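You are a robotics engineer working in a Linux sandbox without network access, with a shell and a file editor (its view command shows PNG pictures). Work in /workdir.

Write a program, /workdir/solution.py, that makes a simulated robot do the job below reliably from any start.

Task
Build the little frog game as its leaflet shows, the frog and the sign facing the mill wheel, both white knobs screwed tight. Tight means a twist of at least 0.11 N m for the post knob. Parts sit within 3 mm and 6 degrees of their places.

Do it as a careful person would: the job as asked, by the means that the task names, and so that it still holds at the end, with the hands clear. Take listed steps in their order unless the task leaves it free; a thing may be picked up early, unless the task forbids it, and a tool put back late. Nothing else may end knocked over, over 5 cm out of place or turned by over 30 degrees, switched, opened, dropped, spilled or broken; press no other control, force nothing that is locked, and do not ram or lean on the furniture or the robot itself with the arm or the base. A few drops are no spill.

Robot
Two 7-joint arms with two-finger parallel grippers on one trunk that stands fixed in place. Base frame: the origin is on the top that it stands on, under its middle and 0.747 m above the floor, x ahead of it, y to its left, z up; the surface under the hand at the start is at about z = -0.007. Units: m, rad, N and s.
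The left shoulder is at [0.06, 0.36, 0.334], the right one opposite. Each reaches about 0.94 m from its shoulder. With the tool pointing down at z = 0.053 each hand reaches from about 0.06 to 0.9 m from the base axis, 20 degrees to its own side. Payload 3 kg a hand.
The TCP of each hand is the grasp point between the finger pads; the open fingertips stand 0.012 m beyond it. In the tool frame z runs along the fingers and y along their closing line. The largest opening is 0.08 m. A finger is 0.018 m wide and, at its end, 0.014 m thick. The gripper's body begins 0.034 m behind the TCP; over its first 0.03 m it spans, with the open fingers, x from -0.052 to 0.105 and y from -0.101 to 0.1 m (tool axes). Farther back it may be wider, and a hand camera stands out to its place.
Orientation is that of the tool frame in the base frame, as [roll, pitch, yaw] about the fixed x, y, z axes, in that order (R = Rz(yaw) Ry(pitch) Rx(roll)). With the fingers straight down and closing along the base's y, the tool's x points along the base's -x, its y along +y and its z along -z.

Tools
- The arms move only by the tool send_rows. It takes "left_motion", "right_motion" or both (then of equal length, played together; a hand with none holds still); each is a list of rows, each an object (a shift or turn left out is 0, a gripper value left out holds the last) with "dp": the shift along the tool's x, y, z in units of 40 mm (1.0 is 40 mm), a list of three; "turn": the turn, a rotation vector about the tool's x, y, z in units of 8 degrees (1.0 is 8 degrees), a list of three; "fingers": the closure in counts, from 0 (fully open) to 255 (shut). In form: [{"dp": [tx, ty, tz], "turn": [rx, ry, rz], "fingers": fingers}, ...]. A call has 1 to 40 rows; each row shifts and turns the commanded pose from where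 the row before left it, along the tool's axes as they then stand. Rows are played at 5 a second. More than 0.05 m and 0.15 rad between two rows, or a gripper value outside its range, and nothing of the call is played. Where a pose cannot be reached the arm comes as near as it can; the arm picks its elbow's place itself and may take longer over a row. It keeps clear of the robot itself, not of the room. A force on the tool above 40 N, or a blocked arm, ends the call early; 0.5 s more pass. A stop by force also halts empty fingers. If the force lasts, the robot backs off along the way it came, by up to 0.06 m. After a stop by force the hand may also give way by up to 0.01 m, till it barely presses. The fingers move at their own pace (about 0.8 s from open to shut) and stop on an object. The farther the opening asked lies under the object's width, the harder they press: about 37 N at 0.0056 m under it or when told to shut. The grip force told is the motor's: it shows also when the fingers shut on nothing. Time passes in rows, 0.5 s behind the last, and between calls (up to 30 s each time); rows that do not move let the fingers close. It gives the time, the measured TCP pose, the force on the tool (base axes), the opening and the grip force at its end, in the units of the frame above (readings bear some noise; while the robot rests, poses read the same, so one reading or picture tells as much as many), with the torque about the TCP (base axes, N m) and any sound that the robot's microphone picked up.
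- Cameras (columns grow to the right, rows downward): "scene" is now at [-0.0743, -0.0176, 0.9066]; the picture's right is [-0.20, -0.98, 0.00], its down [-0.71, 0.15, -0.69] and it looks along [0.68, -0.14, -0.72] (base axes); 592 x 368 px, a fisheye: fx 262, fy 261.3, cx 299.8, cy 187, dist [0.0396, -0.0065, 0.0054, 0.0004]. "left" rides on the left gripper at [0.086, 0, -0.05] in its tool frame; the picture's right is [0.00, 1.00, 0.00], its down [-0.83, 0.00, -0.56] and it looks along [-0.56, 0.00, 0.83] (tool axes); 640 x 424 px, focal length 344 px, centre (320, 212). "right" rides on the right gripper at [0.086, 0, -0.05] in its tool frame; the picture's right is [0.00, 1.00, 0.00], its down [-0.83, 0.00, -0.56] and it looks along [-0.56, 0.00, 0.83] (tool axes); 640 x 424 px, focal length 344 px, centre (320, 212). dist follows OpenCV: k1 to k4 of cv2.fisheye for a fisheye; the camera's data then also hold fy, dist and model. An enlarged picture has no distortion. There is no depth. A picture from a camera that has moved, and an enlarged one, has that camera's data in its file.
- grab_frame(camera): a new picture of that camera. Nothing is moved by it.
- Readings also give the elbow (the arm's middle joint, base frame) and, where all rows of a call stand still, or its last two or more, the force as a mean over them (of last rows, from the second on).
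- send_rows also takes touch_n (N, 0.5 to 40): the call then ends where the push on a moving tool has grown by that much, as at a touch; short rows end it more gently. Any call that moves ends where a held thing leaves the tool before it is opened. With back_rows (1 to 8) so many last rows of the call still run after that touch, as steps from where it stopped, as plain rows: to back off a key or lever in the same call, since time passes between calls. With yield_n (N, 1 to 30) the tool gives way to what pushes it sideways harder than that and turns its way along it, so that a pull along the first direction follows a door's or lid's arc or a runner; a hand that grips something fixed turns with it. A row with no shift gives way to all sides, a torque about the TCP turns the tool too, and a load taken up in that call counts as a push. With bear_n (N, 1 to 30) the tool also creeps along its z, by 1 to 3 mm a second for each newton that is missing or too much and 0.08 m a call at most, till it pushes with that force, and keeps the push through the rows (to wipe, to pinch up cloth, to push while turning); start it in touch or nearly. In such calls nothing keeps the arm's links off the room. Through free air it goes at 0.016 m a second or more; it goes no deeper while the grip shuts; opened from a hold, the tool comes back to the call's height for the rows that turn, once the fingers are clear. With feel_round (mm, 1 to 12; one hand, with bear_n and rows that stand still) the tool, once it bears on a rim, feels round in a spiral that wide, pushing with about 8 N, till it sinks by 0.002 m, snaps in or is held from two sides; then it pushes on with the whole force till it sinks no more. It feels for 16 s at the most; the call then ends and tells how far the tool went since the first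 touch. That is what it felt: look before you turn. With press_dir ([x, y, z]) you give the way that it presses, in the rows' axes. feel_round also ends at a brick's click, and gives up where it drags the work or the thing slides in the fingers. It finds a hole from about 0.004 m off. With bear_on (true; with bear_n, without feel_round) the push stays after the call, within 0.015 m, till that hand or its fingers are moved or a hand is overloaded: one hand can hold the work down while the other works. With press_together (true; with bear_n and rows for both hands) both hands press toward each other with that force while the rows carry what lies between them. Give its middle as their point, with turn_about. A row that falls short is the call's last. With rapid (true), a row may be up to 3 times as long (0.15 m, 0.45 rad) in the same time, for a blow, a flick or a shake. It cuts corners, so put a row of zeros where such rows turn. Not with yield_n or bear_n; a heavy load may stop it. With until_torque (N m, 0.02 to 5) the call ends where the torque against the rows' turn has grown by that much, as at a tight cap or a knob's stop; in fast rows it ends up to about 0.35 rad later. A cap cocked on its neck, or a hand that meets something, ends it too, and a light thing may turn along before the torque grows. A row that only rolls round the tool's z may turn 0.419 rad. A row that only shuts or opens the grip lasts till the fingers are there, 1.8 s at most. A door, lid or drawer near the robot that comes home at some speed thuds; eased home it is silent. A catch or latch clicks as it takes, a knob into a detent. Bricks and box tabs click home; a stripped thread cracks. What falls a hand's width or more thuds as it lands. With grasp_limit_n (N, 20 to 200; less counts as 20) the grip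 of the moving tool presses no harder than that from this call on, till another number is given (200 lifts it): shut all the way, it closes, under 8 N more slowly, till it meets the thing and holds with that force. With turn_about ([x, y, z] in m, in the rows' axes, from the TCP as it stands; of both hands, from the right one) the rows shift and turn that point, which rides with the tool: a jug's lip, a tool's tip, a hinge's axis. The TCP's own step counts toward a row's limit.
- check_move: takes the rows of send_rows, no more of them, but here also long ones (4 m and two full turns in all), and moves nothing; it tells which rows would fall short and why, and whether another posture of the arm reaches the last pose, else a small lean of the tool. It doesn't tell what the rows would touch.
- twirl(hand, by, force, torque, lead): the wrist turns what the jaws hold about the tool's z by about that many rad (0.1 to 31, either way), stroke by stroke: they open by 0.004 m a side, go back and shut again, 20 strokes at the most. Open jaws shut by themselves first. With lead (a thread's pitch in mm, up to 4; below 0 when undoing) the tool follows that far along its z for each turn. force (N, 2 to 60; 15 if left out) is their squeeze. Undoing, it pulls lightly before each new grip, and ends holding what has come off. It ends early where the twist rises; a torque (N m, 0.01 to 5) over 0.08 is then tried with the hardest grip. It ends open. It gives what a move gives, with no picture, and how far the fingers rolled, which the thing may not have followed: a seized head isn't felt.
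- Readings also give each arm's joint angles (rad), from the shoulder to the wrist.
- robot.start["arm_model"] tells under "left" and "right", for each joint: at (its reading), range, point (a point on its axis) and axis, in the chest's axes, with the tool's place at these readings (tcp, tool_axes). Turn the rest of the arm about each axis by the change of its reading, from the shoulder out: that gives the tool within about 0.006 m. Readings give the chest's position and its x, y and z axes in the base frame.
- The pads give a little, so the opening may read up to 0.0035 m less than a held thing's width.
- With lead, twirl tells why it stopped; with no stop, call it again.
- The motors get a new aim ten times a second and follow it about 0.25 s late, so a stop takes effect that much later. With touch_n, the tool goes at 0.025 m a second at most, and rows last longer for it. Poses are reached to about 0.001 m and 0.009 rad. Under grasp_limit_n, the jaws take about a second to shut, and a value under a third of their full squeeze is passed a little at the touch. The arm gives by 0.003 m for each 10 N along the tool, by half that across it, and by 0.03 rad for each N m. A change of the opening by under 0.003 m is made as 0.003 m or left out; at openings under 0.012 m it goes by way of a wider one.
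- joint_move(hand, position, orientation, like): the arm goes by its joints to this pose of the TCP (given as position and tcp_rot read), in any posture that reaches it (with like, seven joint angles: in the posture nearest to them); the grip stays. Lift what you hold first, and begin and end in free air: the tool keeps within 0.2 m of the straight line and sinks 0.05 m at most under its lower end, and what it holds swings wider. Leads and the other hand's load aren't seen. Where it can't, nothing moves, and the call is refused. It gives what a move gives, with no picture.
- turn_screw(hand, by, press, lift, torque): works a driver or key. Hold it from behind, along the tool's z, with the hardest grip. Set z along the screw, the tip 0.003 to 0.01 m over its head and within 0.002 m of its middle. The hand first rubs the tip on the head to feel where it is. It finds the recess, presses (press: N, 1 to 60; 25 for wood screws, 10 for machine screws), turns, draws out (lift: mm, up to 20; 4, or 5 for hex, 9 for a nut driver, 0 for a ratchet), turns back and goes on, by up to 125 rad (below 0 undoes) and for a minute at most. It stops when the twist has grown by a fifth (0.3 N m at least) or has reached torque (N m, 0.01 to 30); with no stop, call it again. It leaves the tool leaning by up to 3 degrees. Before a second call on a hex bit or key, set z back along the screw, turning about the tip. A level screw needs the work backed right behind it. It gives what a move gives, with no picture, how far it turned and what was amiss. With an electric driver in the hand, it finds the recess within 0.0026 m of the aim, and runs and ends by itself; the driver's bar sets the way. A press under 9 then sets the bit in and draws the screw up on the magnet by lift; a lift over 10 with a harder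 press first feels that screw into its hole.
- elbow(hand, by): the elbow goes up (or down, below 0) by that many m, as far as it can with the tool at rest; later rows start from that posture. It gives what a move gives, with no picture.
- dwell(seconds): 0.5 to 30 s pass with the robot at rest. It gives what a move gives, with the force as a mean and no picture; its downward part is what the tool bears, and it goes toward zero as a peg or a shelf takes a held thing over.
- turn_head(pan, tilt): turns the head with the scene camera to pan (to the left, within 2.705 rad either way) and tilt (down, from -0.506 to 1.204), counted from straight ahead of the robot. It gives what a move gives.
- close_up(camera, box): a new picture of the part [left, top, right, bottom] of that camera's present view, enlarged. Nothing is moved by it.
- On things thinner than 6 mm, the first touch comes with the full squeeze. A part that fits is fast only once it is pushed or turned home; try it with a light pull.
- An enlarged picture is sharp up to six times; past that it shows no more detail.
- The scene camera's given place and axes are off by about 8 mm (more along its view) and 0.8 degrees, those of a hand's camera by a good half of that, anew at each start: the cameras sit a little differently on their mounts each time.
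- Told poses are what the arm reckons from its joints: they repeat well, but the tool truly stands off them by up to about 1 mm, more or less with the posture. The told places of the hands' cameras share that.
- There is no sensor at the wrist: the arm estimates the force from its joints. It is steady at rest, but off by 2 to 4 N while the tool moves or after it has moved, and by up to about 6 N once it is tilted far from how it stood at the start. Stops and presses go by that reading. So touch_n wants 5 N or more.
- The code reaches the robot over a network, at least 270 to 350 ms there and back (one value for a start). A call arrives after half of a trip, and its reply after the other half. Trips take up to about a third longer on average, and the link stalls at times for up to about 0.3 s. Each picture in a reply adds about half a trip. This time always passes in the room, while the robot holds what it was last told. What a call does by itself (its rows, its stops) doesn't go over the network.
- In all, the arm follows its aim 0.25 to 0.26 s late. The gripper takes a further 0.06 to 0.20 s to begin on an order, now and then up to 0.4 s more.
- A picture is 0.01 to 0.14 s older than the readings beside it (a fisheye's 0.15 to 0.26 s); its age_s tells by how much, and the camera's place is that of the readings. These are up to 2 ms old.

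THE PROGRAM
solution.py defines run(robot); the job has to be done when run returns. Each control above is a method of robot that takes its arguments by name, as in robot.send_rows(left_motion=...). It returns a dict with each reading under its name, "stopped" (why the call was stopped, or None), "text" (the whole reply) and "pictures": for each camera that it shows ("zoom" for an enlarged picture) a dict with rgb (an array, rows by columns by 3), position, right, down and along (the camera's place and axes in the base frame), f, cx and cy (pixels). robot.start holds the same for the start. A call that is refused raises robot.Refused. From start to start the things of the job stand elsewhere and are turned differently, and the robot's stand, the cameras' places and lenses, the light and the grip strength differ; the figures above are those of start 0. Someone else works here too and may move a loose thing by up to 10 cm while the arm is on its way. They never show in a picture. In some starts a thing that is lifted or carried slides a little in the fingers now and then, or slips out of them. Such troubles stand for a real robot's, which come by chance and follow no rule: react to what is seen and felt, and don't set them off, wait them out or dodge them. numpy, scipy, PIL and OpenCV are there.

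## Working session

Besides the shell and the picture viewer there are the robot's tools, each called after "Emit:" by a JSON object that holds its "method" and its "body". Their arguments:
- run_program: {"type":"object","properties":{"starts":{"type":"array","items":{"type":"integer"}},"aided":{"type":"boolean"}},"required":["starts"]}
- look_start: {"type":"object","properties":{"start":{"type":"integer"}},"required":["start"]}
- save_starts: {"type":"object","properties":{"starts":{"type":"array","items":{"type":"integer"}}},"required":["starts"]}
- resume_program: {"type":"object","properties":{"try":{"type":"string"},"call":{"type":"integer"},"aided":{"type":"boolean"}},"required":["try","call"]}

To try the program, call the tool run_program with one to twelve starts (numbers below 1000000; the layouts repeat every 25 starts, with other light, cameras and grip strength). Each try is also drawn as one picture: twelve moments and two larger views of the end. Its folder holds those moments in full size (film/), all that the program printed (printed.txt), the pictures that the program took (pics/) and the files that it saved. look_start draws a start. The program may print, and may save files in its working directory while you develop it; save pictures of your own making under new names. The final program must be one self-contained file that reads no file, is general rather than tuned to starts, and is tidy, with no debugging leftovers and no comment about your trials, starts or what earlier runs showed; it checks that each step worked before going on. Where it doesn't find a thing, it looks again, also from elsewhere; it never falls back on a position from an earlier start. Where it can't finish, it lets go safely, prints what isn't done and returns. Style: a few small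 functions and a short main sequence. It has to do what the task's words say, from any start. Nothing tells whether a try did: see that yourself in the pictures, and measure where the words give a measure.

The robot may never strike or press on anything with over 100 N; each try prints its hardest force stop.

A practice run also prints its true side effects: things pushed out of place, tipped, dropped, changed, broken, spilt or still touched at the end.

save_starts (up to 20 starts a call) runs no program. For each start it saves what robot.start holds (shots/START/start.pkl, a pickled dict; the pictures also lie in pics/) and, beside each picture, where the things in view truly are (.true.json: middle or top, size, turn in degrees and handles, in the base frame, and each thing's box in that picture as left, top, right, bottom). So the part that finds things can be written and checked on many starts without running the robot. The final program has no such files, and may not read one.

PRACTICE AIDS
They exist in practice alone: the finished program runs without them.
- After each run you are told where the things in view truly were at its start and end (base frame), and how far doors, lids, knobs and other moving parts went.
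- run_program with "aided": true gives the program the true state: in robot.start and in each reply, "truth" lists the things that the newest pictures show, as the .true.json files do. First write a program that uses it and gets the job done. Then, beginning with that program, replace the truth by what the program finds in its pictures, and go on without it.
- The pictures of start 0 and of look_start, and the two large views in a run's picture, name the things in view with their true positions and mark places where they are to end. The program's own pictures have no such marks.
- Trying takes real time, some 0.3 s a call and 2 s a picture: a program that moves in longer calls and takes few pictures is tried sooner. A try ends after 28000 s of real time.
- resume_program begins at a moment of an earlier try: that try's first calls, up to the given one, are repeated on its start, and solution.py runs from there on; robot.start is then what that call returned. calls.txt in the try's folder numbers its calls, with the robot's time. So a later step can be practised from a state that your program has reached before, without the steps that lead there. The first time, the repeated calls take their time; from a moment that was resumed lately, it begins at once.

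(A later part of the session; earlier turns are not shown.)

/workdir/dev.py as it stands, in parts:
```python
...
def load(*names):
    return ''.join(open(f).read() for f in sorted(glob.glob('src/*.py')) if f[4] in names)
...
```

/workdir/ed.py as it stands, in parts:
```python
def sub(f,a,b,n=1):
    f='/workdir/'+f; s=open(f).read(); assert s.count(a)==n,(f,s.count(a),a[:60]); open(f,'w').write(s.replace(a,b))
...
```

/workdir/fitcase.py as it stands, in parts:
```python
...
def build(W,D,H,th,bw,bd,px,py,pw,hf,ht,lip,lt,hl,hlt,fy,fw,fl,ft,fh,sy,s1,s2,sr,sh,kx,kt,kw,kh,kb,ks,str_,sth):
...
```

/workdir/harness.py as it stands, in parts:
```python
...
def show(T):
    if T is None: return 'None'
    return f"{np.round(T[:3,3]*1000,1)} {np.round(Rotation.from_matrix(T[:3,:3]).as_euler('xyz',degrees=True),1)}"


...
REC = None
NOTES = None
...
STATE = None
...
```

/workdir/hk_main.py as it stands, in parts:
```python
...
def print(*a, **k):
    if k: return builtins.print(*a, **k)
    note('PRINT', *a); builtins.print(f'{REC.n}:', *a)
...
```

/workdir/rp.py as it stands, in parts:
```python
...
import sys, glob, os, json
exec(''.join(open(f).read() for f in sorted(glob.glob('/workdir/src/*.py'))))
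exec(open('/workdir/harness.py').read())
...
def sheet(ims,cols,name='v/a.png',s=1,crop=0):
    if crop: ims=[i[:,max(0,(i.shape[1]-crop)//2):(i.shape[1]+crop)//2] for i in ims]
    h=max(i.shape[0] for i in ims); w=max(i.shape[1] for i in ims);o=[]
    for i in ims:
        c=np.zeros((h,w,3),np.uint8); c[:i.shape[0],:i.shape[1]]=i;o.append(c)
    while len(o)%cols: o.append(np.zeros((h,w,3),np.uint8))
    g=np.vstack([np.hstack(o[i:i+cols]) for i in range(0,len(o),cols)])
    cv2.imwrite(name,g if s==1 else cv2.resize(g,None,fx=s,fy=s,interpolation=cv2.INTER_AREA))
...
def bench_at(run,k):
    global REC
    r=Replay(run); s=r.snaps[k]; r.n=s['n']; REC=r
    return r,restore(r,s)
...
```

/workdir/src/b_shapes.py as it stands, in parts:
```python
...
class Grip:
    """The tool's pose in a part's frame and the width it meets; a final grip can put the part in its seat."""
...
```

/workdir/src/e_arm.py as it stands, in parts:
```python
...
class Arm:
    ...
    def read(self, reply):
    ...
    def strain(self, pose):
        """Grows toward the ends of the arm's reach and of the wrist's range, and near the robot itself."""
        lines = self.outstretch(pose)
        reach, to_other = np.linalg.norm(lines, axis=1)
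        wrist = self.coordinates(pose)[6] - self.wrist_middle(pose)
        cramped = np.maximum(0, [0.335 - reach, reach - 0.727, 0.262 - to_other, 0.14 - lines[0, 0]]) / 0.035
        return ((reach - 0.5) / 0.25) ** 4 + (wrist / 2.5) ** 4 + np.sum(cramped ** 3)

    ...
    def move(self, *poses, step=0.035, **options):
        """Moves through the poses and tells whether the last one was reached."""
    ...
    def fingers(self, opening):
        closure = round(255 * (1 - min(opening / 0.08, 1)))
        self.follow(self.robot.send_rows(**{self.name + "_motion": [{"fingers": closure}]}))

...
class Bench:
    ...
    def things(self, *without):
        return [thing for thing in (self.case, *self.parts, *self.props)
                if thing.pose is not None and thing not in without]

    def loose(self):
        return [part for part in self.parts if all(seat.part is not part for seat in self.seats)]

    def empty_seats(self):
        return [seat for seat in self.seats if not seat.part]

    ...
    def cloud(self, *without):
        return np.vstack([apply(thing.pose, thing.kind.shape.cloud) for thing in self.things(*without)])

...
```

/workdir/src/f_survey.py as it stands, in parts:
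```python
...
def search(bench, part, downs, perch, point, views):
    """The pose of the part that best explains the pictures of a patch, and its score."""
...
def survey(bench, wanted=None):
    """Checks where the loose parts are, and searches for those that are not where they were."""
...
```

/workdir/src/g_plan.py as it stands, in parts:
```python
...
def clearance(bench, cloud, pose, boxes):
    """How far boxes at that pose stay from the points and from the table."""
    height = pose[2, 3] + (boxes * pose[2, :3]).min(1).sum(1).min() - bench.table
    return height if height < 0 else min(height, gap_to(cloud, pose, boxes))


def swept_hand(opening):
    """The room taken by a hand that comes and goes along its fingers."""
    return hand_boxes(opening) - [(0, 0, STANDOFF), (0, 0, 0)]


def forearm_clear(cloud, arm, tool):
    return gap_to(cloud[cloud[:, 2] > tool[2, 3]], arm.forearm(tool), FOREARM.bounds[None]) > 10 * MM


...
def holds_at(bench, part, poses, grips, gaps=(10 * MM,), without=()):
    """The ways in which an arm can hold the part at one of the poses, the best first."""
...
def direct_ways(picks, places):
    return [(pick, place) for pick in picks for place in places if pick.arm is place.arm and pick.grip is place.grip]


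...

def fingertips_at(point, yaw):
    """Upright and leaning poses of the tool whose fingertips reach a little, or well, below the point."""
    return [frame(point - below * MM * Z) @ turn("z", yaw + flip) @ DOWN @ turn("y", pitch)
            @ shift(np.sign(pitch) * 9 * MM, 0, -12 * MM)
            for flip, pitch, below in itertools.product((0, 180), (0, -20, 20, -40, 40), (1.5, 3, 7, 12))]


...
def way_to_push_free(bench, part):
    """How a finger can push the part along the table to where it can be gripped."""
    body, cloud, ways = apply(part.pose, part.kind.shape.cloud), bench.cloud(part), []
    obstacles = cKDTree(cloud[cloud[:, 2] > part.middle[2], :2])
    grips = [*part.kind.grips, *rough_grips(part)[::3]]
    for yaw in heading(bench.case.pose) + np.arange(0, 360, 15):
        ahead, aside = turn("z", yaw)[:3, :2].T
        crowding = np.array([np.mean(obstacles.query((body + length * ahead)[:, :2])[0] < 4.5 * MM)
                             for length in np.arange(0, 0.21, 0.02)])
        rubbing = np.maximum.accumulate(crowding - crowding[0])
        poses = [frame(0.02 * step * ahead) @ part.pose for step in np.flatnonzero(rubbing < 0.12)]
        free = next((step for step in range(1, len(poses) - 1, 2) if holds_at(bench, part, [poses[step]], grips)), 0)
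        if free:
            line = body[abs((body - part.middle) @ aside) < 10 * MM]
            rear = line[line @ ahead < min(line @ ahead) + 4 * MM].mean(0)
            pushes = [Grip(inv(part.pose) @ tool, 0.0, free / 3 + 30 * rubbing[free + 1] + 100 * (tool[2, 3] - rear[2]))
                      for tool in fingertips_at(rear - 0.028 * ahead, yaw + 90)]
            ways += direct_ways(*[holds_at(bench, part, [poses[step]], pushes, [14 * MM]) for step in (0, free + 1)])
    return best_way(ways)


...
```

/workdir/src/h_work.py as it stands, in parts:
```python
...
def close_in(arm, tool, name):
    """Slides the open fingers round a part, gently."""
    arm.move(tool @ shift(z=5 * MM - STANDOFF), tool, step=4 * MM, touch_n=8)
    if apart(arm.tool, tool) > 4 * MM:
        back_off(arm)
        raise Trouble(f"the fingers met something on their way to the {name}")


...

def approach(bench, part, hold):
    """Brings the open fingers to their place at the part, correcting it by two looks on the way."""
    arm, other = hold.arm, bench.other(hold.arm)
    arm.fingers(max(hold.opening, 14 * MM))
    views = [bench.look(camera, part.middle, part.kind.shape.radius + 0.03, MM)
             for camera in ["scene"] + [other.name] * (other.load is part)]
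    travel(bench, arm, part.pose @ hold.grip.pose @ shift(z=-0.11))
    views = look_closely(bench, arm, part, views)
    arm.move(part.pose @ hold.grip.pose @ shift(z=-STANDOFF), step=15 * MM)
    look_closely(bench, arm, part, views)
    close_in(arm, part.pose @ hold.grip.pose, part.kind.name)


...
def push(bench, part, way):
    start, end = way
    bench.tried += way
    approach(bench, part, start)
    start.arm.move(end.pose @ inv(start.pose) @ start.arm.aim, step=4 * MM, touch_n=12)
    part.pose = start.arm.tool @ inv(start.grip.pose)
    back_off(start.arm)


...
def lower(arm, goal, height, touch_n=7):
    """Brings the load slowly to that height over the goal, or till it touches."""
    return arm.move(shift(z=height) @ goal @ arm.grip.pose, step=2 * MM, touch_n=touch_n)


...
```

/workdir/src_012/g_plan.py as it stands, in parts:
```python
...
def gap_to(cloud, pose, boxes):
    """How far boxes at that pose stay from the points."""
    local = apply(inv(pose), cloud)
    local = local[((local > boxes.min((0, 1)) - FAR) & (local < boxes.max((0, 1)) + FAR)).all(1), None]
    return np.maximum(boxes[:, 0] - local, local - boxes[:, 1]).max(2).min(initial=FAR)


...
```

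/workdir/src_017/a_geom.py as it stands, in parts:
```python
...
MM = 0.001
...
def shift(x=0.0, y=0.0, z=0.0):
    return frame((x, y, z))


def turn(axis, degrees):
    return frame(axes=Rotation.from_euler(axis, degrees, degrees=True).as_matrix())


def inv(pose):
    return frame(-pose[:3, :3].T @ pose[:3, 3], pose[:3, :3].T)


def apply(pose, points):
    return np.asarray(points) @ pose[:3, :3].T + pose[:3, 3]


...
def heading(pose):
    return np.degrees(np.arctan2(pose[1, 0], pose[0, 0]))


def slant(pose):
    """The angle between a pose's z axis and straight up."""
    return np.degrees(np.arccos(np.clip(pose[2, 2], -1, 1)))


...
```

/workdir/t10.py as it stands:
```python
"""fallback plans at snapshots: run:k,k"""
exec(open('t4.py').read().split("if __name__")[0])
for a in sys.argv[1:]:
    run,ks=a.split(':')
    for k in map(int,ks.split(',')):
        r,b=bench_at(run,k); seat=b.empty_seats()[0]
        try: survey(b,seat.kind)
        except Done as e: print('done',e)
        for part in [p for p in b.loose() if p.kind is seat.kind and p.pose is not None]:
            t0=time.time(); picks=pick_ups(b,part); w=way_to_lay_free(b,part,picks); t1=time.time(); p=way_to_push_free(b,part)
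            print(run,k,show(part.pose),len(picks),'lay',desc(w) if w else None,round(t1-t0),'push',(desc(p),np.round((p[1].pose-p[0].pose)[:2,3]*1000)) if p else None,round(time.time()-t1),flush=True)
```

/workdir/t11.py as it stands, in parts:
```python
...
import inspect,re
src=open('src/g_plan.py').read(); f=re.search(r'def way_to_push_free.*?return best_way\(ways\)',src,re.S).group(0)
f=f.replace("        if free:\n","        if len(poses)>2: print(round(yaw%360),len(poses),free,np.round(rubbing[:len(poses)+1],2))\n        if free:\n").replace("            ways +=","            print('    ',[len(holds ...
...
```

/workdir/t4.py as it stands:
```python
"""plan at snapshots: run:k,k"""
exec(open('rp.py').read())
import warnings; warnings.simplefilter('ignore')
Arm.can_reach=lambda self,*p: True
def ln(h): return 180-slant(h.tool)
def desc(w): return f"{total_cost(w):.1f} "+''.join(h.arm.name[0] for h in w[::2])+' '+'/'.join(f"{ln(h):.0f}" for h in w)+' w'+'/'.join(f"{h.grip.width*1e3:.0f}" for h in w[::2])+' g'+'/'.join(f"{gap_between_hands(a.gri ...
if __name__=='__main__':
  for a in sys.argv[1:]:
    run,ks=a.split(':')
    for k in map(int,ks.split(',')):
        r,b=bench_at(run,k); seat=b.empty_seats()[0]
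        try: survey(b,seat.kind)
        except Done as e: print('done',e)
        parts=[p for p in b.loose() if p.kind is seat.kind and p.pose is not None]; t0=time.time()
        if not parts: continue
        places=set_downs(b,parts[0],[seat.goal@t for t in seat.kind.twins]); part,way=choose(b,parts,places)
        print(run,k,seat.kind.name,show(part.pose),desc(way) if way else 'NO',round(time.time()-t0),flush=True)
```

```bash
cd /workdir && cat > t12.py <<'EOF'
exec(open('t4.py').read().split("if __name__")[0])
import re
src=open('src/g_plan.py').read(); f=re.search(r'def way_to_push_free.*?return best_way\(ways\)',src,re.S).group(0)
f=f.replace("            ways +=","""            print(round(yaw%360),free,'rear',np.round(apply(inv(bench.case.pose),rear)*1000))
            for step in (0,free+1):
                out=[]
                for g in pushes:
                    tool=poses[step]@g.pose; B=swept_hand(14*MM)
                    out.append((round(clearance(bench,cloud,tool,B)*1000,1),round(180-slant(tool)),[ (round(a.strain(tool),1),int(forearm_clear(cloud,a,tool))) for a in bench.arms.values()]))
                print('   ',step,sorted(out,key=lambda o:-o[0])[:4])
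            ways +=""")
exec(f)
for a in sys.argv[1:]:
    run,k=a.split(':'); r,b=bench_at(run,int(k)); seat=b.empty_seats()[0]
    survey(b,seat.kind)
    part=[p for p in b.loose() if p.kind is seat.kind and p.pose is not None][0]; print(a,show(part.pose), show(inv(b.case.pose)@part.pose))
    way_to_push_free(b,part)
EOF
OMP_NUM_THREADS=1 timeout 560 python t12.py 016_start27:10 016_start29:6 016_start30:10 2>&1 | sed 's/np.float64//g' | cut -c1-260 | tail -50
```

```text
016_start27:10 [309. 223.  13.] [-89.2  -0.1 174.9] [-182.    -9.    15.4] [-89.2  -0.1 -94.5]
164 5 rear [-138.   84.   16.]
    0 [((-0.6), 40, [((0.0), 1), ((5.6), 1)]), ((-0.6), 40, [((1.1), 1), ((0.0), 1)]), ((-4.6), 40, [((0.0), 1), ((5.6), 1)]), ((-4.6), 40, [((1.1), 1), ((0.0), 1)])]
    6 [((1.2), 20, [((3.2), 1), ((1.3), 1)]), ((1.2), 20, [((3.2), 1), ((1.3), 1)]), ((1.2), 20, [((4.4), 1), ((0.3), 1)]), ((1.2), 20, [((4.4), 1), ((0.3), 1)])]
179 7 rear [-161.   87.   16.]
    0 [((-0.5), 40, [((0.1), 1), ((9.7), 1)]), ((-0.5), 40, [((1.5), 0), ((0.0), 1)]), ((-2.3), 20, [((0.0), 1), ((2.6), 1)]), ((-2.7), 20, [((0.0), 1), ((2.6), 1)])]
    8 [((5.1), 0, [((9.0), 1), ((1.4), 1)]), ((4.4), 20, [((27.4), 1), ((2.2), 1)]), ((4.4), 20, [((29.4), 1), ((0.9), 1)]), ((3.6), 0, [((9.0), 1), ((1.4), 1)])]
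016_start29:6 [356.6 -67.1  -1.6] [ -74.8    1.4 -170.2] [141.6 -27.5   6.8] [-74.8   1.4 -88.8]
189 5 rear [161.  70.  15.]
    0 [((0.3), 40, [((2.6), 1), ((0.0), 1)]), ((-1.2), 40, [((0.0), 1), ((1.6), 0)]), ((-1.2), 40, [((2.6), 1), ((0.0), 1)]), ((-1.6), 20, [((2.2), 0), ((0.0), 1)])]
    6 [((7.2), 20, [((0.0), 1), ((2.0), 1)]), ((7.2), 20, [((1.6), 1), ((0.1), 1)]), ((6.7), 20, [((0.0), 1), ((2.0), 1)]), ((6.7), 20, [((1.6), 1), ((0.1), 1)])]
204 5 rear [141.  69.  10.]
    0 [((-1.6), 0, [((0.0), 1), ((1.2), 1)]), ((-1.6), 20, [((0.0), 0), ((1.2), 1)]), ((-1.6), 20, [((0.1), 0), ((1.2), 1)]), ((-1.6), 40, [((0.5), 1), ((1.2), 1)])]
    6 [((0.9), 20, [((0.0), 1), ((1.3), 1)]), ((0.9), 20, [((1.1), 1), ((0.0), 1)]), ((-0.3), 20, [((0.0), 1), ((1.3), 1)]), ((-0.3), 20, [((1.1), 1), ((0.0), 1)])]
016_start30:10 [454.7  -3.    3.4] [-89.4   1.  122.9] [-119.1  130.     4.1] [-89.4   1.  -67.6]
356 3 rear [-60. 137.   4.]
    0 [((-2.8), 0, [((2.4), 0), ((0.0), 0)]), ((-2.8), 20, [((2.4), 0), ((0.0), 0)]), ((-2.8), 20, [((2.4), 0), ((0.0), 0)]), ((-2.8), 40, [((2.5), 0), ((0.0), 0)])]
    4 [((-2.8), 0, [((2.2), 0), ((0.0), 0)]), ((-2.8), 20, [((2.2), 0), ((0.0), 0)]), ((-2.8), 20, [((2.3), 0), ((0.0), 0)]), ((-2.8), 40, [((2.2), 0), ((0.0), 0)])]
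11 3 rear [-58. 144.   4.]
    0 [((-2.5), 0, [((1.7), 0), ((0.0), 0)]), ((-2.5), 20, [((1.7), 0), ((0.0), 0)]), ((-2.5), 20, [((1.7), 0), ((0.0), 0)]), ((-2.5), 40, [((1.7), 0), ((0.0), 0)])]
    4 [((-2.5), 0, [((2.0), 0), ((0.0), 0)]), ((-2.5), 20, [((2.0), 0), ((0.0), 0)]), ((-2.5), 20, [((2.0), 0), ((0.0), 0)]), ((-2.5), 40, [((2.0), 0), ((0.0), 0)])]
```

```bash
cd /workdir && cat ed.py && cat > e1.py <<'EOF'
from ed import *
sub('g_plan', "(0, -20, 20, -40, 40), (1.5, 3, 7, 12))]", "range(-54, 55, 18), (1.5, 3, 7, 12))]")
sub('g_plan', """                      for tool in fingertips_at(rear - 0.028 * ahead, yaw + 90)]""",
"""                      for off in (0, -7, 7) for tool in fingertips_at(rear - 0.028 * ahead + off * MM * aside, yaw + 90)]""")
EOF
python e1.py; (OMP_NUM_THREADS=1 timeout 560 python t10.py 016_start27:10 016_start29:6 016_start35:11 > /tmp/o1 2>&1 & OMP_NUM_THREADS=1 timeout 560 python t10.py 016_start30:10 016_start26:8 017_start15:10 > /tmp/o2 2>&1; wait); cat /tmp/o1 /tmp/o2 | cut -c1-330
```

```text
def sub(f,a,b,n=1):
    f='/workdir/'+f; s=open(f).read(); assert s.count(a)==n,(f,s.count(a),a[:60]); open(f,'w').write(s.replace(a,b))
def fn(f,name,new):
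    """replace a top-level def/class (or method, by indentation)"""
    import re
    f='/workdir/'+f; s=open(f).read()
    m=re.search(r'^( *)(def|class) '+name+r'\b.*\n((\1 +.*|)\n)*',s,re.M); assert m,name
    old=m.group(0); tail=old[len(old.rstrip('\n')):]
    open(f,'w').write(s[:m.start()]+(new.strip('\n')+tail if new.strip() else '')+s[m.end():])
016_start27 10 [309. 223.  13.] [-89.2  -0.1 174.9] 0 lay None 13 push None 18
016_start29 6 [356.6 -67.1  -1.6] [ -74.8    1.4 -170.2] 0 lay None 11 push None 16
016_start29 6 [321.2 343.6   0.2] [-0.6  0.8 96.4] 0 lay None 18 push ('8.6 r 20/20 w0 g s0.3/2.2', array([-16.,  37.])) 66
016_start35 11 [347.7 127.3  -3.8] [ 33.7  -0.1 178.3] 0 lay None 19 push None 28
016_start30 10 [454.7  -3.    3.4] [-89.4   1.  122.9] 0 lay None 12 push None 14
016_start26 8 [318.4 125.6   7.4] [  59.7    1.4 -175.8] 0 lay None 13 push ('6.1 r 20/20 w0 g s0.3/0.0', array([-160.,  -10.])) 17
017_start15 10 [ 326.3 -119.6   11.4] [-89.3  -0.9 142.6] 0 lay 6.4 r 0 w51 g s0.4 18 push ('9.2 l 20/20 w0 g s0.2/0.1', array([39.,  9.])) 31Traceback (most recent call last):
  File "/workdir/e1.py", line 2, in <module>
    sub('g_plan', "(0, -20, 20, -40, 40), (1.5, 3, 7, 12))]", "range(-54, 55, 18), (1.5, 3, 7, 12))]")
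    ~~~^^^^^^^^^^^^^^^^^^^^^^^^^^^^^^^^^^^^^^^^^^^^^^^^^^^^^^^^^^^^^^^^^^^^^^^^^^^^^^^^^^^^^^^^^^^^^^^
  File "/workdir/ed.py", line 2, in sub
    f='/workdir/'+f; s=open(f).read(); assert s.count(a)==n,(f,s.count(a),a[:60]); open(f,'w').write(s.replace(a,b))
                       ~~~~^^^
FileNotFoundError: [Errno 2] No such file or directory: '/workdir/g_plan'
```

```bash
cd /workdir && sed -i "s/'g_plan'/'src\/g_plan.py'/" e1.py && python e1.py; (OMP_NUM_THREADS=1 timeout 560 python t10.py 016_start27:10 016_start29:6 > /tmp/o1 2>&1 & OMP_NUM_THREADS=1 timeout 560 python t10.py 016_start30:10 016_start35:11 > /tmp/o2 2>&1; wait); cat /tmp/o1 /tmp/o2 | cut -c1-330;  OMP_NUM_THREADS=1 timeout 200 python t12.py 016_start35:11 2>&1 | sed 's/np.float64//g' | cut -c1-260 | tail
```

```text
016_start27 10 [309. 223.  13.] [-89.2  -0.1 174.9] 0 lay None 16 push None 24
016_start29 6 [356.6 -67.1  -1.6] [ -74.8    1.4 -170.2] 0 lay None 14 push ('7.5 r 18/18 w0 g s0.0/0.1', array([-119.,  -18.])) 23
016_start29 6 [321.2 343.6   0.2] [-0.6  0.8 96.4] 0 lay None 20 push None 90
016_start30 10 [454.7  -3.    3.4] [-89.4   1.  122.9] 0 lay None 15 push None 19
016_start35 11 [347.7 127.3  -3.8] [ 33.7  -0.1 178.3] 0 lay None 25 push None 37
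016_start35:11 [347.7 127.3  -3.8] [ 33.7  -0.1 178.3] [-139.4    2.8    2.1] [ 33.7  -0.1 -90.1]
163 3 rear [-136.   94.    5.]
    0 [((-1.1), 36, [((0.0), 1), ((2.4), 1)]), ((-1.1), 36, [((1.2), 0), ((0.0), 1)]), ((-1.1), 36, [((0.0), 1), ((2.5), 1)]), ((-1.1), 36, [((1.2), 0), ((0.0), 1)])]
    4 [((-1.1), 36, [((0.1), 1), ((1.8), 1)]), ((-1.1), 36, [((1.3), 1), ((0.0), 1)]), ((-1.1), 36, [((0.1), 1), ((1.9), 1)]), ((-1.1), 36, [((1.3), 1), ((0.0), 1)])]
178 5 rear [-150.  100.   18.]
    0 [((-18.2), 36, [((0.0), 1), ((3.4), 1)]), ((-18.2), 36, [((1.6), 1), ((1.3), 1)]), ((-18.2), 18, [((0.0), 1), ((2.5), 0)]), ((-18.2), 18, [((1.7), 1), ((0.3), 0)])]
    6 [((7.6), 0, [((0.1), 1), ((1.7), 1)]), ((7.6), 0, [((2.1), 1), ((0.0), 1)]), ((6.7), 18, [((0.2), 1), ((1.8), 1)]), ((6.7), 18, [((2.2), 1), ((0.1), 1)])]
```

```bash
cd /workdir && cat > t12.py <<'EOF'
exec(open('t4.py').read().split("if __name__")[0])
import re
src=open('src/g_plan.py').read(); f=re.search(r'def way_to_push_free.*?return best_way\(ways\)',src,re.S).group(0)
f=f.replace("            ways +=","""            print(round(yaw%360),free,'rear',np.round(apply(inv(bench.case.pose),rear)*1000))
            for step in (0,free+1):
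                out=[]; B=swept_hand(14*MM)
                for g in pushes:
                    tool=poses[step]@g.pose
                    out.append((clearance(bench,cloud,tool,B),tool))
                for c,tool in sorted(out,key=lambda o:-o[0])[:6:2]:
                    print('   ',step,round(c*1000,1),show(inv(bench.case.pose)@tool),[(t.kind.name,i,round(g*1000)) for t in bench.things(part) for i in range(len(B)) if (g:=gap_to(apply(t.pose,t.kind.shape.cloud),tool,B[i:i+1]))<0.0012],[ (round(a.strain(tool),1),int(forearm_clear(cloud,a,tool))) for a in bench.arms.values()])
            ways +=""")
exec(f)
ims=[]
for a in sys.argv[1:]:
    run,k=a.split(':'); r,b=bench_at(run,int(k)); seat=b.empty_seats()[0]
    survey(b,seat.kind)
    part=[p for p in b.loose() if p.kind is seat.kind and p.pose is not None][0]; print(a,show(part.pose), show(inv(b.case.pose)@part.pose))
    way_to_push_free(b,part)
    im=np.full((400,400,3),255,np.uint8)
    for t in b.things():
        P=apply(t.pose,t.kind.shape.cloud); P=P[np.argsort(P[:,2])]
        for p in P:
            u=((part.middle-p)[1::-1]*750+200).astype(int); g=int(np.clip(200-(p[2]-b.table)*2500,0,200))
            cv2.circle(im,tuple(map(int,u)),1,(0,0,255) if t is part else (g,g,g),-1)
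    ims.append(im)
sheet(ims,3)
EOF
OMP_NUM_THREADS=1 timeout 560 python t12.py 016_start27:10 016_start30:10 016_start35:11 2>&1 | sed 's/np.float64//g' | cut -c1-230 | tail -50
```

```text
016_start27:10 [309. 223.  13.] [-89.2  -0.1 174.9] [-182.    -9.    15.4] [-89.2  -0.1 -94.5]
164 5 rear [-138.   84.   16.]
    0 -1.3 [-124.2  109.6   18.5] [180.  36. 165.] [('case', 0, -4), ('case', 1, -5), ('case', 3, -2), ('case', 5, 1), ('case', 6, -3), ('case', 7, -12), ('sign', 10, 0), ('leaflet', 6, -11)] [((0.0), 1), ((3.1), 1)]
    0 -1.3 [-137.8  113.2   18.5] [180.  36. 165.] [('case', 0, -1), ('case', 1, 0), ('case', 7, -1), ('sign', 10, 0), ('leaflet', 6, -10)] [((0.0), 1), ((4.6), 1)]
    0 -1.3 [-138.2  113.3   18.5] [-180.   36.  -15.] [('case', 0, -7), ('case', 1, -7), ('case', 2, -7), ('case', 3, -3), ('case', 4, -8), ('case', 5, -1), ('case', 6, -20), ('case', 7, -16), ('case', 8, -13), ('case', 9, -6), ('
    6 2.7 [-164.4   -3.9   28.2] [180.  18. 165.] [] [((3.2), 1), ((1.3), 1)]
    6 2.7 [-164.4   -3.9   28.2] [-180.  -18.  -15.] [] [((4.4), 1), ((0.3), 1)]
    6 1.2 [-157.6   -5.7   28.2] [180.  18. 165.] [('case', 6, 1)] [((3.1), 1), ((1.3), 1)]
179 7 rear [-161.   87.   16.]
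    0 -1.2 [-168.1  114.5   18.6] [180.  36. 180.] [('sign', 10, -27), ('leaflet', 6, -9), ('panel rack', 1, -3)] [((0.1), 1), ((8.3), 1)]
    0 -1.2 [-161.6  114.5   18.6] [-180.   36.    0.] [('case', 0, -4), ('case', 2, -6), ('case', 4, -8), ('case', 6, -20), ('case', 7, -16), ('case', 8, -13), ('case', 9, -6), ('case', 10, -33), ('leaflet', 6, -12), ('panel rack'
    0 -1.2 [-154.1  114.5   18.6] [180.  36. 180.] [('sign', 10, -26), ('leaflet', 6, -9), ('panel rack', 1, 0)] [((0.1), 1), ((5.7), 1)]
    8 5.1 [-168.3  -45.5   26.1] [ 180.   -0. -180.] [] [((10.6), 1), ((1.4), 1)]
    8 4.9 [-158.7  -45.5   28.4] [-180.  -54.   -0.] [] [((44.7), 1), ((4.6), 1)]
    8 4.7 [-163.5  -45.5   28.3] [-180.  -18.   -0.] [] [((29.3), 1), ((0.9), 1)]
016_start30:10 [454.7  -3.    3.4] [-89.4   1.  122.9] [-119.1  130.     4.1] [-89.4   1.  -67.6]
356 3 rear [-60. 137.   4.]
    0 -2.1 [-32.6 129.1  17.7] [180.  36.  75.] [('case', 0, -5), ('case', 1, 1), ('case', 2, 1), ('case', 6, -8), ('sign', 6, -2), ('sign', 7, 0), ('figure board', 8, -8)] [((2.4), 1), ((0.1), 0)]
    0 -2.1 [-30.8 135.9  17.7] [180.  36.  75.] [('case', 0, 0), ('case', 6, -3), ('figure board', 8, -7)] [((2.4), 1), ((0.1), 0)]
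    0 -2.1 [-30.6 136.3  17.7] [-180.   36. -105.] [('case', 0, -7), ('case', 1, -7), ('case', 2, -7), ('case', 3, -7), ('case', 4, -8), ('case', 5, -8), ('case', 6, -20), ('case', 8, -13), ('case', 9, -6), ('case', 10, -6), ('sig
    4 -2.1 [-109.8  149.8   17.7] [180.  36.  75.] [('figure board', 8, -7)] [((2.3), 1), ((0.0), 0)]
    4 -2.1 [-108.   156.6   17.7] [180.  36.  75.] [('figure board', 8, -7)] [((2.4), 1), ((0.0), 0)]
    4 -2.1 [-107.9  157.    17.7] [-180.   36. -105.] [('case', 1, -3), ('case', 3, -6), ('case', 5, -7), ('case', 6, -20), ('case', 7, -14), ('case', 8, -6), ('case', 9, -6), ('case', 10, -35), ('sign', 3, -3), ('sign', 5, -6), (
11 3 rear [-58. 144.   4.]
    0 -0.9 [-30.3 146.2  15.6] [-180.   18.   90.] [('sign', 7, -1), ('figure board', 8, 0)] [((1.7), 0), ((0.0), 0)]
    0 -1.8 [-30.3 143.8  17.9] [-180.   36.   90.] [('knob', 6, -1), ('figure board', 8, -8), ('figure board', 9, 1)] [((1.7), 1), ((0.0), 0)]
    0 -1.8 [-30.3 150.8  17.9] [-180.   36.   90.] [('knob', 6, -4), ('figure board', 8, -8), ('figure board', 9, -1)] [((1.7), 1), ((0.0), 0)]
    4 -1.8 [-110.3  143.8   17.9] [-180.   36.   90.] [('knob', 6, -1), ('figure board', 8, -6)] [((2.1), 1), ((0.0), 0)]
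    4 -1.8 [-110.3  150.8   17.9] [-180.   36.   90.] [('knob', 6, -4), ('figure board', 8, -7)] [((2.1), 1), ((0.0), 0)]
    4 -1.8 [-110.3  136.8   17.9] [-180.   36.   90.] [('figure board', 8, -7)] [((2.1), 1), ((0.0), 0)]
016_start35:11 [347.7 127.3  -3.8] [ 33.7  -0.1 178.3] [-139.4    2.8    2.1] [ 33.7  -0.1 -90.1]
163 3 rear [-136.   94.    5.]
    0 -1.1 [-129.1  121.4   18.7] [180.  36. -15.] [('case', 0, -6), ('case', 1, 0), ('case', 2, -7), ('case', 4, -8), ('case', 6, -18), ('case', 7, -16), ('case', 8, -13), ('case', 9, -6), ('case', 10, -13), ('frog', 10, -4), ('l
    0 -1.1 [-135.9  123.2   18.7] [180.  36. -15.] [('case', 0, -7), ('case', 1, 1), ('case', 2, -7), ('case', 4, -8), ('case', 6, -20), ('case', 7, -16), ('case', 8, -13), ('case', 9, -6), ('case', 10, -19), ('frog', 10, -1), ('l
    0 -1.1 [-135.4  123.1   18.7] [-180.   36.  165.] [('case', 1, -2), ('case', 7, -1), ('sign', 10, -2), ('leaflet', 6, -20), ('leaflet', 8, 0), ('leaflet', 10, -9)] [((0.0), 1), ((2.5), 1)]
    4 -1.1 [-149.8   44.1   18.7] [180.  36. -15.] [('case', 0, -6), ('case', 1, -7), ('case', 2, -7), ('case', 3, -7), ('case', 4, -8), ('case', 5, -8), ('case', 6, -18), ('case', 8, -13), ('case', 9, -6), ('case', 10, -3), ('fro
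    4 -1.1 [-156.6   45.9   18.7] [180.  36. -15.] [('case', 0, -4), ('case', 1, -6), ('case', 2, -5), ('case', 3, -7), ('case', 4, -7), ('case', 5, -8), ('case', 6, -20), ('case', 8, -13), ('case', 9, -6), ('case', 10, -5), ('fro
    4 -1.1 [-156.1   45.8   18.7] [-180.   36.  165.] [('sign', 8, -13), ('sign', 9, -6), ('sign', 10, -27), ('panel rack', 0, -3), ('panel rack', 1, -4), ('panel rack', 8, -6)] [((0.1), 1), ((1.9), 1)]
178 5 rear [-150.  100.   18.]
    0 -18.2 [-138.6  127.6   20.6] [-180.   18. -180.] [('case', 1, -1), ('case', 6, 0), ('case', 7, -8), ('case', 10, -13), ('leaflet', 6, -18)] [((0.0), 1), ((2.5), 0)]
    0 -18.2 [-157.2  127.6   31.9] [180. -36.   0.] [('case', 8, -3), ('sign', 10, -18), ('leaflet', 6, -18)] [((1.6), 1), ((1.3), 1)]
    0 -18.3 [-138.6  127.6   31.1] [-180.   18. -180.] [('case', 1, -1), ('case', 7, -8), ('case', 10, -11), ('leaflet', 6, -18)] [((0.0), 1), ((2.5), 0)]
    6 7.6 [-157.5    7.6   28.9] [-180.    0. -180.] [] [((0.1), 1), ((1.7), 1)]
    6 6.7 [-152.6    7.6   31.1] [180. -18.   0.] [] [((2.2), 1), ((0.1), 1)]
    6 6.5 [-157.5    7.6   27.4] [-180.    0. -180.] [] [((0.1), 1), ((1.7), 1)]
```

View /workdir/v/a.png

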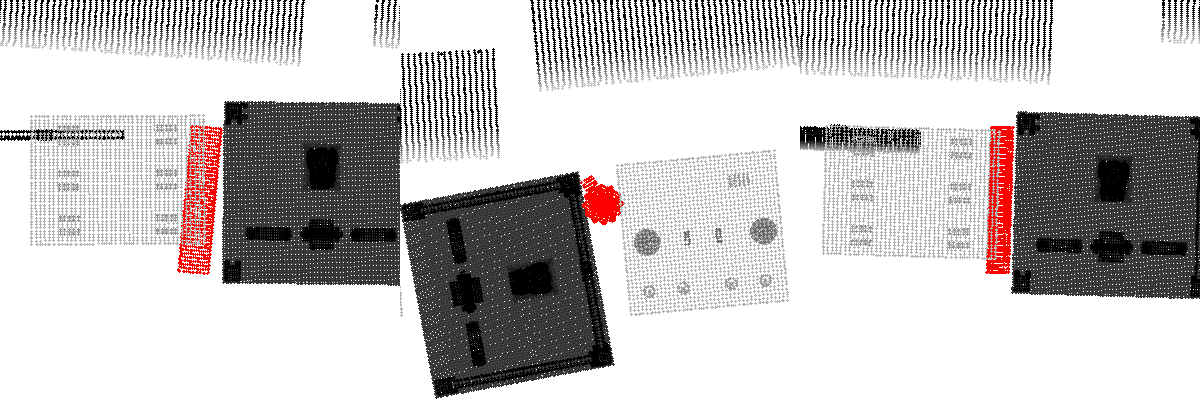

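```bash
cd /workdir; grep -l -i drag src_0*/*.py; cat t4.py; cat harness.py | head -120
```

```text
"""plan at snapshots: run:k,k"""
exec(open('rp.py').read())
import warnings; warnings.simplefilter('ignore')
Arm.can_reach=lambda self,*p: True
def ln(h): return 180-slant(h.tool)
def desc(w): return f"{total_cost(w):.1f} "+''.join(h.arm.name[0] for h in w[::2])+' '+'/'.join(f"{ln(h):.0f}" for h in w)+' w'+'/'.join(f"{h.grip.width*1e3:.0f}" for h in w[::2])+' g'+'/'.join(f"{gap_between_hands(a.grip,b.grip)*1e3:.0f}" for a,b in zip(w[1::2],w[2::2]))+' s'+'/'.join(f"{h.arm.strain(h.tool):.1f}" for h in w)
if __name__=='__main__':
  for a in sys.argv[1:]:
    run,ks=a.split(':')
    for k in map(int,ks.split(',')):
        r,b=bench_at(run,k); seat=b.empty_seats()[0]
        try: survey(b,seat.kind)
        except Done as e: print('done',e)
        parts=[p for p in b.loose() if p.kind is seat.kind and p.pose is not None]; t0=time.time()
        if not parts: continue
        places=set_downs(b,parts[0],[seat.goal@t for t in seat.kind.twins]); part,way=choose(b,parts,places)
        print(run,k,seat.kind.name,show(part.pose),desc(way) if way else 'NO',round(time.time()-t0),flush=True)


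# ================================================================ DEV HARNESS (never in the final file)
import pickle, time, traceback, base64
np.set_printoptions(precision=2, suppress=True, linewidth=170)
LOG, TRUTH = [], {}


def show(T):
    if T is None: return 'None'
    return f"{np.round(T[:3,3]*1000,1)} {np.round(Rotation.from_matrix(T[:3,:3]).as_euler('xyz',degrees=True),1)}"


def _strip(r):
    r = dict(r)
    if 'pictures' in r:
        r['pictures'] = {k: {a: b for a, b in p.items() if a != 'rgb'} for k, p in r['pictures'].items()}
    return r


class Recorder:
    def __init__(self, robot, n0=0):
        self._r, self.start, self.Refused, self.n, self.t = robot, robot.start, robot.Refused, n0, 0
        LOG.append((n0, 'start', {}, _strip(robot.start)))

    def __getattr__(self, name):
        def call(**kw):
            self.n += 1
            try:
                r = getattr(self._r, name)(**kw)
            except self.Refused as e:
                note('REFUSED', name, e); LOG.append((self.n, name, kw, str(e))); raise
            LOG.append((self.n, name, kw, _strip(r)))
            self.t = r.get('time_s', self.t)
            if r.get('truth'): TRUTH['now'] = r['truth']
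            extra = [l for l in r['text'].splitlines() if 'sound' in l.lower() or 'heard' in l.lower()]
            if name == 'twirl': note('   twirl', r.get('fingers rolled'), r.get('strokes'), r[kw['hand'] + '_position'])
            if r.get('stopped') or extra: note('   stop:', name, r.get('stopped'), *extra)
            return r
        return call


REC = None
NOTES = None
def note(*a):
    print(f"[{REC.n:4d} {REC.t:4.0f}s c{time.process_time():4.0f}]", *a, file=NOTES, flush=True)


def overlay(view, items, others=()):
    im = np.clip(view.rgb[:, :, ::-1] * 1.2, 0, 255).astype(np.uint8).copy()
    for sh, T in items:
        P, o, c = outline(sh, T, view, [x for x in others if x[1] is not T], limit=1500)
        for u in view.project(P)[0]:
            cv2.circle(im, (int(u[0] * 16), int(u[1] * 16)), 12, (255, 255, 0), -1, cv2.LINE_AA, 4)
    return im


def snapshot(bench):
    kinds = lambda ts: [(t.kind.name, t.pose, t.lost_at) for t in ts]
    return dict(n=REC.n, mounts=dict(bench.mounts), eyes=bench.eyes,
                lenses={k: {**v, 'rgb': v['rgb'].shape} for k, v in bench.lenses.items()},
                case=bench.case.pose, parts=kinds(bench.parts), props=kinds(bench.props),
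                seats=[bench.parts.index(s.part) if s.part else None for s in bench.seats],
                arms={n: {k: v for k, v in vars(a).items() if k not in ('robot', 'reply', 'load', 'grip')} for n, a in bench.arms.items()})


def restore(robot, s):
    kinds = {k.name: k for k in globals().values() if isinstance(k, Kind)}
    b = Bench.__new__(Bench)
    b.robot, b.mounts, b.eyes = robot, s['mounts'], s['eyes']
    b.lenses = {k: {**v, 'rgb': np.zeros(v['rgb'], np.uint8)} for k, v in s['lenses'].items()}
    b.case = Thing(CASE, s['case'])
    b.parts, b.props = ([Thing(kinds[n], p, f) for n, p, f in s[key]] for key in ('parts', 'props'))
    b.arms, b.tried, b.mirages, b.sign = {}, [], [], b.parts[0]
    b.seats = leaflet_seats(b.case, b.sign)
    for seat, k in zip(b.seats, s.get('seats', ())): seat.part = None if k is None else b.parts[k]
    for t in b.parts + b.props: t.lost_at = None if isinstance(t.lost_at, bool) else t.lost_at
    for n, d in s['arms'].items():
        a = b.arms[n] = Arm.__new__(Arm); vars(a).update(d); a.robot, a.load, a.grip = robot, None, None
        a.shoulder = np.r_[a.shoulder[:2], 0.334]
    return b


def wrap(name, before=None, after=None):
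    if name not in globals(): return
    f = globals()[name]
    def g(*a, **k):
        if before: before(*a, **k)
        r = f(*a, **k)
        if after: after(r, *a, **k)
        return r
    globals()[name] = g


SNAPS = []
STATE = None
#STATE#
real_run = globals().get('run')
#HOOKS#


def run(robot):
    global REC, NOTES
    NOTES = NOTES or open('notes.txt', 'w')
    REC = Recorder(robot, STATE['n'] if STATE else 0)
    try:
        dev_run(REC)
    except Exception:
        note(traceback.format_exc()); print('CRASH')
    pickle.dump(dict(log=LOG, snaps=SNAPS), open('log.pkl', 'wb'))
```

```bash
cd /workdir && cp -r src src_push && cat > e1.py <<'EOF'
from ed import *
sub('src/g_plan.py', """            line = body[abs((body - part.middle) @ aside) < 10 * MM]
            rear = line[line @ ahead < min(line @ ahead) + 4 * MM].mean(0)
            pushes = [Grip(inv(part.pose) @ tool, 0.0, free / 3 + 30 * rubbing[free + 1] + 100 * (tool[2, 3] - rear[2]))
                      for off in (0, -7, 7) for tool in fingertips_at(rear - 0.028 * ahead + off * MM * aside, yaw + 90)]
            ways += direct_ways(*[holds_at(bench, part, [poses[step]], pushes, [14 * MM]) for step in (0, free + 1)])
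""","""            ends = holds_at(bench, part, [poses[free + 1]], {touch.grip for touch in touches}, [6 * MM])
            for end in ends:
                end.cost += free / 6 + 15 * rubbing[free + 1] - 20 * (end.tool - end.pose)[:3, 3] @ ahead
            ways += direct_ways(touches, ends)
""")
sub('src/g_plan.py', """    for yaw in heading(bench.case.pose) + np.arange(0, 360, 15):
        ahead, aside = turn("z", yaw)[:3, :2].T
""","""    tips = []
    for along, yaw in itertools.product((0, -0.4, 0.4, -0.8, 0.8), range(0, 180, 15)):
        under = body[np.linalg.norm((body - apply(part.pose, shape.core + along * (shape.bounds[1, 0] - 0.02) * X))[:, :2], axis=1) < 0.015]
        top = under[under[:, 2] > under[:, 2].max() - 1.5 * MM].mean(0)
        tips += [Grip(inv(part.pose) @ tool, 0.0, 0.0) for tool in fingertips_at(top, heading(bench.case.pose) + yaw, [0])]
    touches = holds_at(bench, part, [part.pose], tips, [6 * MM])
    for yaw in heading(bench.case.pose) + np.arange(0, 360, 15):
        ahead = turn("z", yaw)[:3, 0]
""")
sub('src/g_plan.py', "    body, cloud, ways = apply(part.pose, part.kind.shape.cloud), bench.cloud(part), []","    shape = part.kind.shape\n    body, cloud, ways = apply(part.pose, shape.cloud), bench.cloud(part), []")
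sub('src/g_plan.py', "def fingertips_at(point, yaw):","def fingertips_at(point, yaw, depths=(1.5, 3, 7, 12)):")
sub('src/g_plan.py', "range(-54, 55, 18), (1.5, 3, 7, 12))]","(0, -20, 20, -40, 40), depths)]")
sub('src/h_work.py', """    approach(bench, part, start)
    start.arm.move(end.pose @ inv(start.pose) @ start.arm.aim, step=4 * MM, touch_n=12)
""","""    start.arm.fingers(0)
    approach(bench, part, start)
    start.arm.move(shift(z=4 * MM) @ part.pose @ start.grip.pose, step=4 * MM, touch_n=8)
    lower(start.arm, part.pose @ start.grip.pose, -5 * MM, touch_n=6)
    start.arm.move(end.pose @ inv(start.pose) @ start.arm.aim, step=4 * MM, bear_n=6)
""")
sub('src/h_work.py', """    arm.fingers(max(hold.opening, 14 * MM))
    views""","    views")
sub('src/h_work.py', """    close_in(arm, part.pose @ hold.grip.pose, part.kind.name)
""","")
sub('src/h_work.py', """    approach(bench, part, hold)
""","""    arm.fingers(max(hold.opening, 14 * MM))
    approach(bench, part, hold)
    close_in(arm, part.pose @ hold.grip.pose, part.kind.name)
""")
sub('src/h_work.py', "    lower(start.arm, part.pose @ start.grip.pose, -5 * MM, touch_n=6)\n","    start.arm.move(shift(z=-6 * MM) @ part.pose @ start.grip.pose, step=2 * MM, touch_n=6)\n")
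EOF
python e1.py; (OMP_NUM_THREADS=1 timeout 560 python t10.py 016_start27:10 016_start29:6 016_start26:8 > /tmp/o1 2>&1 & OMP_NUM_THREADS=1 timeout 560 python t10.py 016_start30:10 016_start35:11 > /tmp/o2 2>&1; wait); cat /tmp/o1 /tmp/o2 | cut -c1-330
```

```text
016_start27 10 [309. 223.  13.] [-89.2  -0.1 174.9] 0 lay None 13 push ('12.8 r 0/0 w0 g s1.7/5.3', array([-116.,   32.])) 21
016_start29 6 [356.6 -67.1  -1.6] [ -74.8    1.4 -170.2] 0 lay None 10 push ('3.3 l 0/0 w0 g s0.1/0.2', array([-119.,  -18.])) 19
016_start29 6 [321.2 343.6   0.2] [-0.6  0.8 96.4] 0 lay None 16 push ('3.0 r 0/0 w0 g s0.4/0.2', array([ -4., -40.])) 60
016_start26 8 [318.4 125.6   7.4] [  59.7    1.4 -175.8] 0 lay None 12 push ('4.6 r 0/0 w0 g s0.0/0.2', array([-78.,  16.])) 19
016_start30 10 [454.7  -3.    3.4] [-89.4   1.  122.9] 0 lay None 11 push None 17
016_start35 11 [347.7 127.3  -3.8] [ 33.7  -0.1 178.3] 0 lay None 19 push ('2.8 r 0/0 w0 g s0.0/0.2', array([-77.,  23.])) 31
```

```bash
cd /workdir && cat > build.py <<'EOF'
"""build.py final | build.py hooks.py [run:snapindex ...]"""
import sys, glob, pickle, base64
src=''.join(open(f).read() for f in sorted(glob.glob('src/*.py')))
if sys.argv[1]!='final':
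    h=open('harness.py').read().replace('#HOOKS#',''.join(open(f).read() for f in sys.argv[1].split(',')))
    S=[]
    for a in sys.argv[2:]:
        run,k=a.split(':'); d=pickle.load(open(f'runs/{run}/log.pkl','rb')); s=d['snaps'][int(k)]
        s['t']=[e[3]['time_s'] for e in d['log'] if e[0]<=s['n'] and isinstance(e[3],dict) and 'time_s' in e[3]][-1]
        print(run,'resume at call',s['n'],s['t']); S.append(s)
    h=h.replace('#STATE#',f"STATES = pickle.loads(base64.b64decode({base64.b64encode(pickle.dumps(S))!r}))")
    src+=h
open('solution.py','w').write(src)
compile(src,'solution.py','exec')
print(len(src.splitlines()),'lines')
EOF
cat > e1.py <<'EOF'
from ed import *
sub('harness.py', "    global REC, NOTES\n", "    global REC, NOTES, STATE\n    if STATES: STATE = min(STATES, key=lambda s: abs(s['t'] - robot.start['time_s']))\n")
sub('harness.py', "STATE = None\n", "STATE = STATES = None\n")
EOF
python e1.py; cat > hk_short.py <<'EOF'
_fill2 = fill
FIRST = []
def fill(b, seat):
    FIRST.append(seat.kind)
    if seat.kind is not FIRST[0] or len(FIRST) > 7: raise RuntimeError('enough')
    _fill2(b, seat)
EOF
python build.py hk_main.py,hk_short.py 016_start27:10 016_start29:6 016_start35:11 016_start26:8
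```

```text
016_start27 resume at call 473 863.6
016_start29 resume at call 310 604.9
016_start35 resume at call 601 891.1
016_start26 resume at call 374 669.8
2020 lines
```

Emit:
{"method": "resume_program", "body": {"try": "016_start27", "call": 473}}

```text
start 27: the program ran to its end; ended at 1264 s after 228 calls; force stops 0; side effects: none; picture: runs/018_start27/film.png
truly, at the start (base frame, m): frog game case middle [0.316, 0.041, 0.084], turned -90.0 degrees; sign panel middle [0.394, 0.314, 0.062], turned -90.0 degrees; side panel middle [0.274, 0.313, 0.027], turned -90.0 degrees; side panel middle [0.367, 0.291, 0.027], turned 88.0 degrees; brass frog middle [0.381, -0.174, 0.034], turned -88.0 degrees; brass bridge middle [0.25, -0.218, 0.028], turned 142.0 degrees; brass bridge middle [0.26, -0.324, 0.023], turned 95.0 degrees; mill wheel middle [0.32, -0.231, 0.029], turned -88.0 degrees; brass sun middle [0.392, -0.284, 0.04], turned -88.0 degrees; post knob middle [0.318, -0.153, 0.023], turned -88.0 degrees; post knob middle [0.213, -0.277, 0.019], turned -92.0 degrees; pump piston leaflet middle [0.595, -0.243, 0.131], turned -93.0 degrees; figure board middle [0.325, -0.231, 0.017], turned -88.0 degrees; frog game leaflet middle [0.595, 0.277, 0.131], turned -94.0 degrees
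truly, at the end (base frame, m): frog game case middle [0.316, 0.041, 0.084], turned -90.0 degrees; sign panel middle [0.393, 0.413, 0.062], turned -90.0 degrees; side panel middle [0.315, -0.077, 0.078], turned 180.0 degrees; side panel middle [0.308, 0.203, 0.012], turned 175.0 degrees; brass frog middle [0.349, 0.041, 0.085], turned -91.0 degrees; brass bridge middle [0.261, -0.028, 0.079], turned 90.0 degrees; brass bridge middle [0.262, 0.112, 0.079], turned -90.0 degrees; mill wheel middle [0.262, 0.041, 0.08], turned -90.0 degrees; brass sun middle [0.4, -0.273, 0.04], turned -89.0 degrees; post knob middle [0.335, -0.144, 0.023], turned -87.0 degrees; post knob middle [0.223, -0.275, 0.014], turned -85.0 degrees
487: Trouble: the side panel cannot be gripped.
517: Trouble: the side panel cannot be gripped.
547: Trouble: the side panel cannot be gripped.
576: Trouble: the side panel cannot be gripped.
613: Trouble: the fingers missed the side panel.
647: Trouble: the side panel is not where it was seen.
682: Trouble: the side panel is not where it was seen.
701: CRASH
```

Emit:
{"method": "resume_program", "body": {"try": "016_start26", "call": 374}}

```text
start 26: the program ran to its end; ended at 1035 s after 142 calls; force stops 1, the hardest at 46 N; side effects: none; picture: runs/019_start26/film.png
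truly, at the start (base frame, m): frog game case middle [0.317, -0.026, 0.08], turned -86.0 degrees; sign panel middle [0.428, 0.245, 0.059], turned -89.0 degrees; side panel middle [0.308, 0.243, 0.024], turned -89.0 degrees; side panel middle [0.397, 0.247, 0.024], turned -89.0 degrees; brass frog middle [0.441, -0.259, 0.03], turned -87.0 degrees; brass bridge middle [0.323, -0.234, 0.024], turned -43.0 degrees; brass bridge middle [0.319, -0.375, 0.024], turned -87.0 degrees; mill wheel middle [0.38, -0.317, 0.026], turned -87.0 degrees; brass sun middle [0.453, -0.368, 0.037], turned -87.0 degrees; post knob middle [0.298, -0.319, 0.02], turned -174.0 degrees; post knob middle [0.4, -0.387, 0.02], turned 77.0 degrees; pump piston leaflet middle [0.678, -0.292, 0.127], turned -89.0 degrees; figure board middle [0.386, -0.316, 0.014], turned -87.0 degrees; frog game leaflet middle [0.613, 0.274, 0.127], turned -92.0 degrees
truly, at the end (base frame, m): frog game case middle [0.316, -0.026, 0.08], turned -86.0 degrees; sign panel middle [0.39, 0.334, 0.059], turned -108.0 degrees; side panel middle [0.324, -0.143, 0.075], turned -176.0 degrees; side panel middle [0.308, 0.092, 0.075], turned -176.0 degrees; brass frog middle [0.348, -0.023, 0.081], turned -87.0 degrees; brass bridge middle [0.254, 0.04, 0.075], turned -86.0 degrees; brass bridge middle [0.266, -0.1, 0.075], turned -86.0 degrees; mill wheel middle [0.261, -0.03, 0.077], turned -86.0 degrees; brass sun middle [0.453, -0.368, 0.037], turned -87.0 degrees; post knob middle [0.299, -0.328, 0.02], turned -158.0 degrees; post knob middle [0.4, -0.387, 0.02], turned 77.0 degrees
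516: CRASH
```

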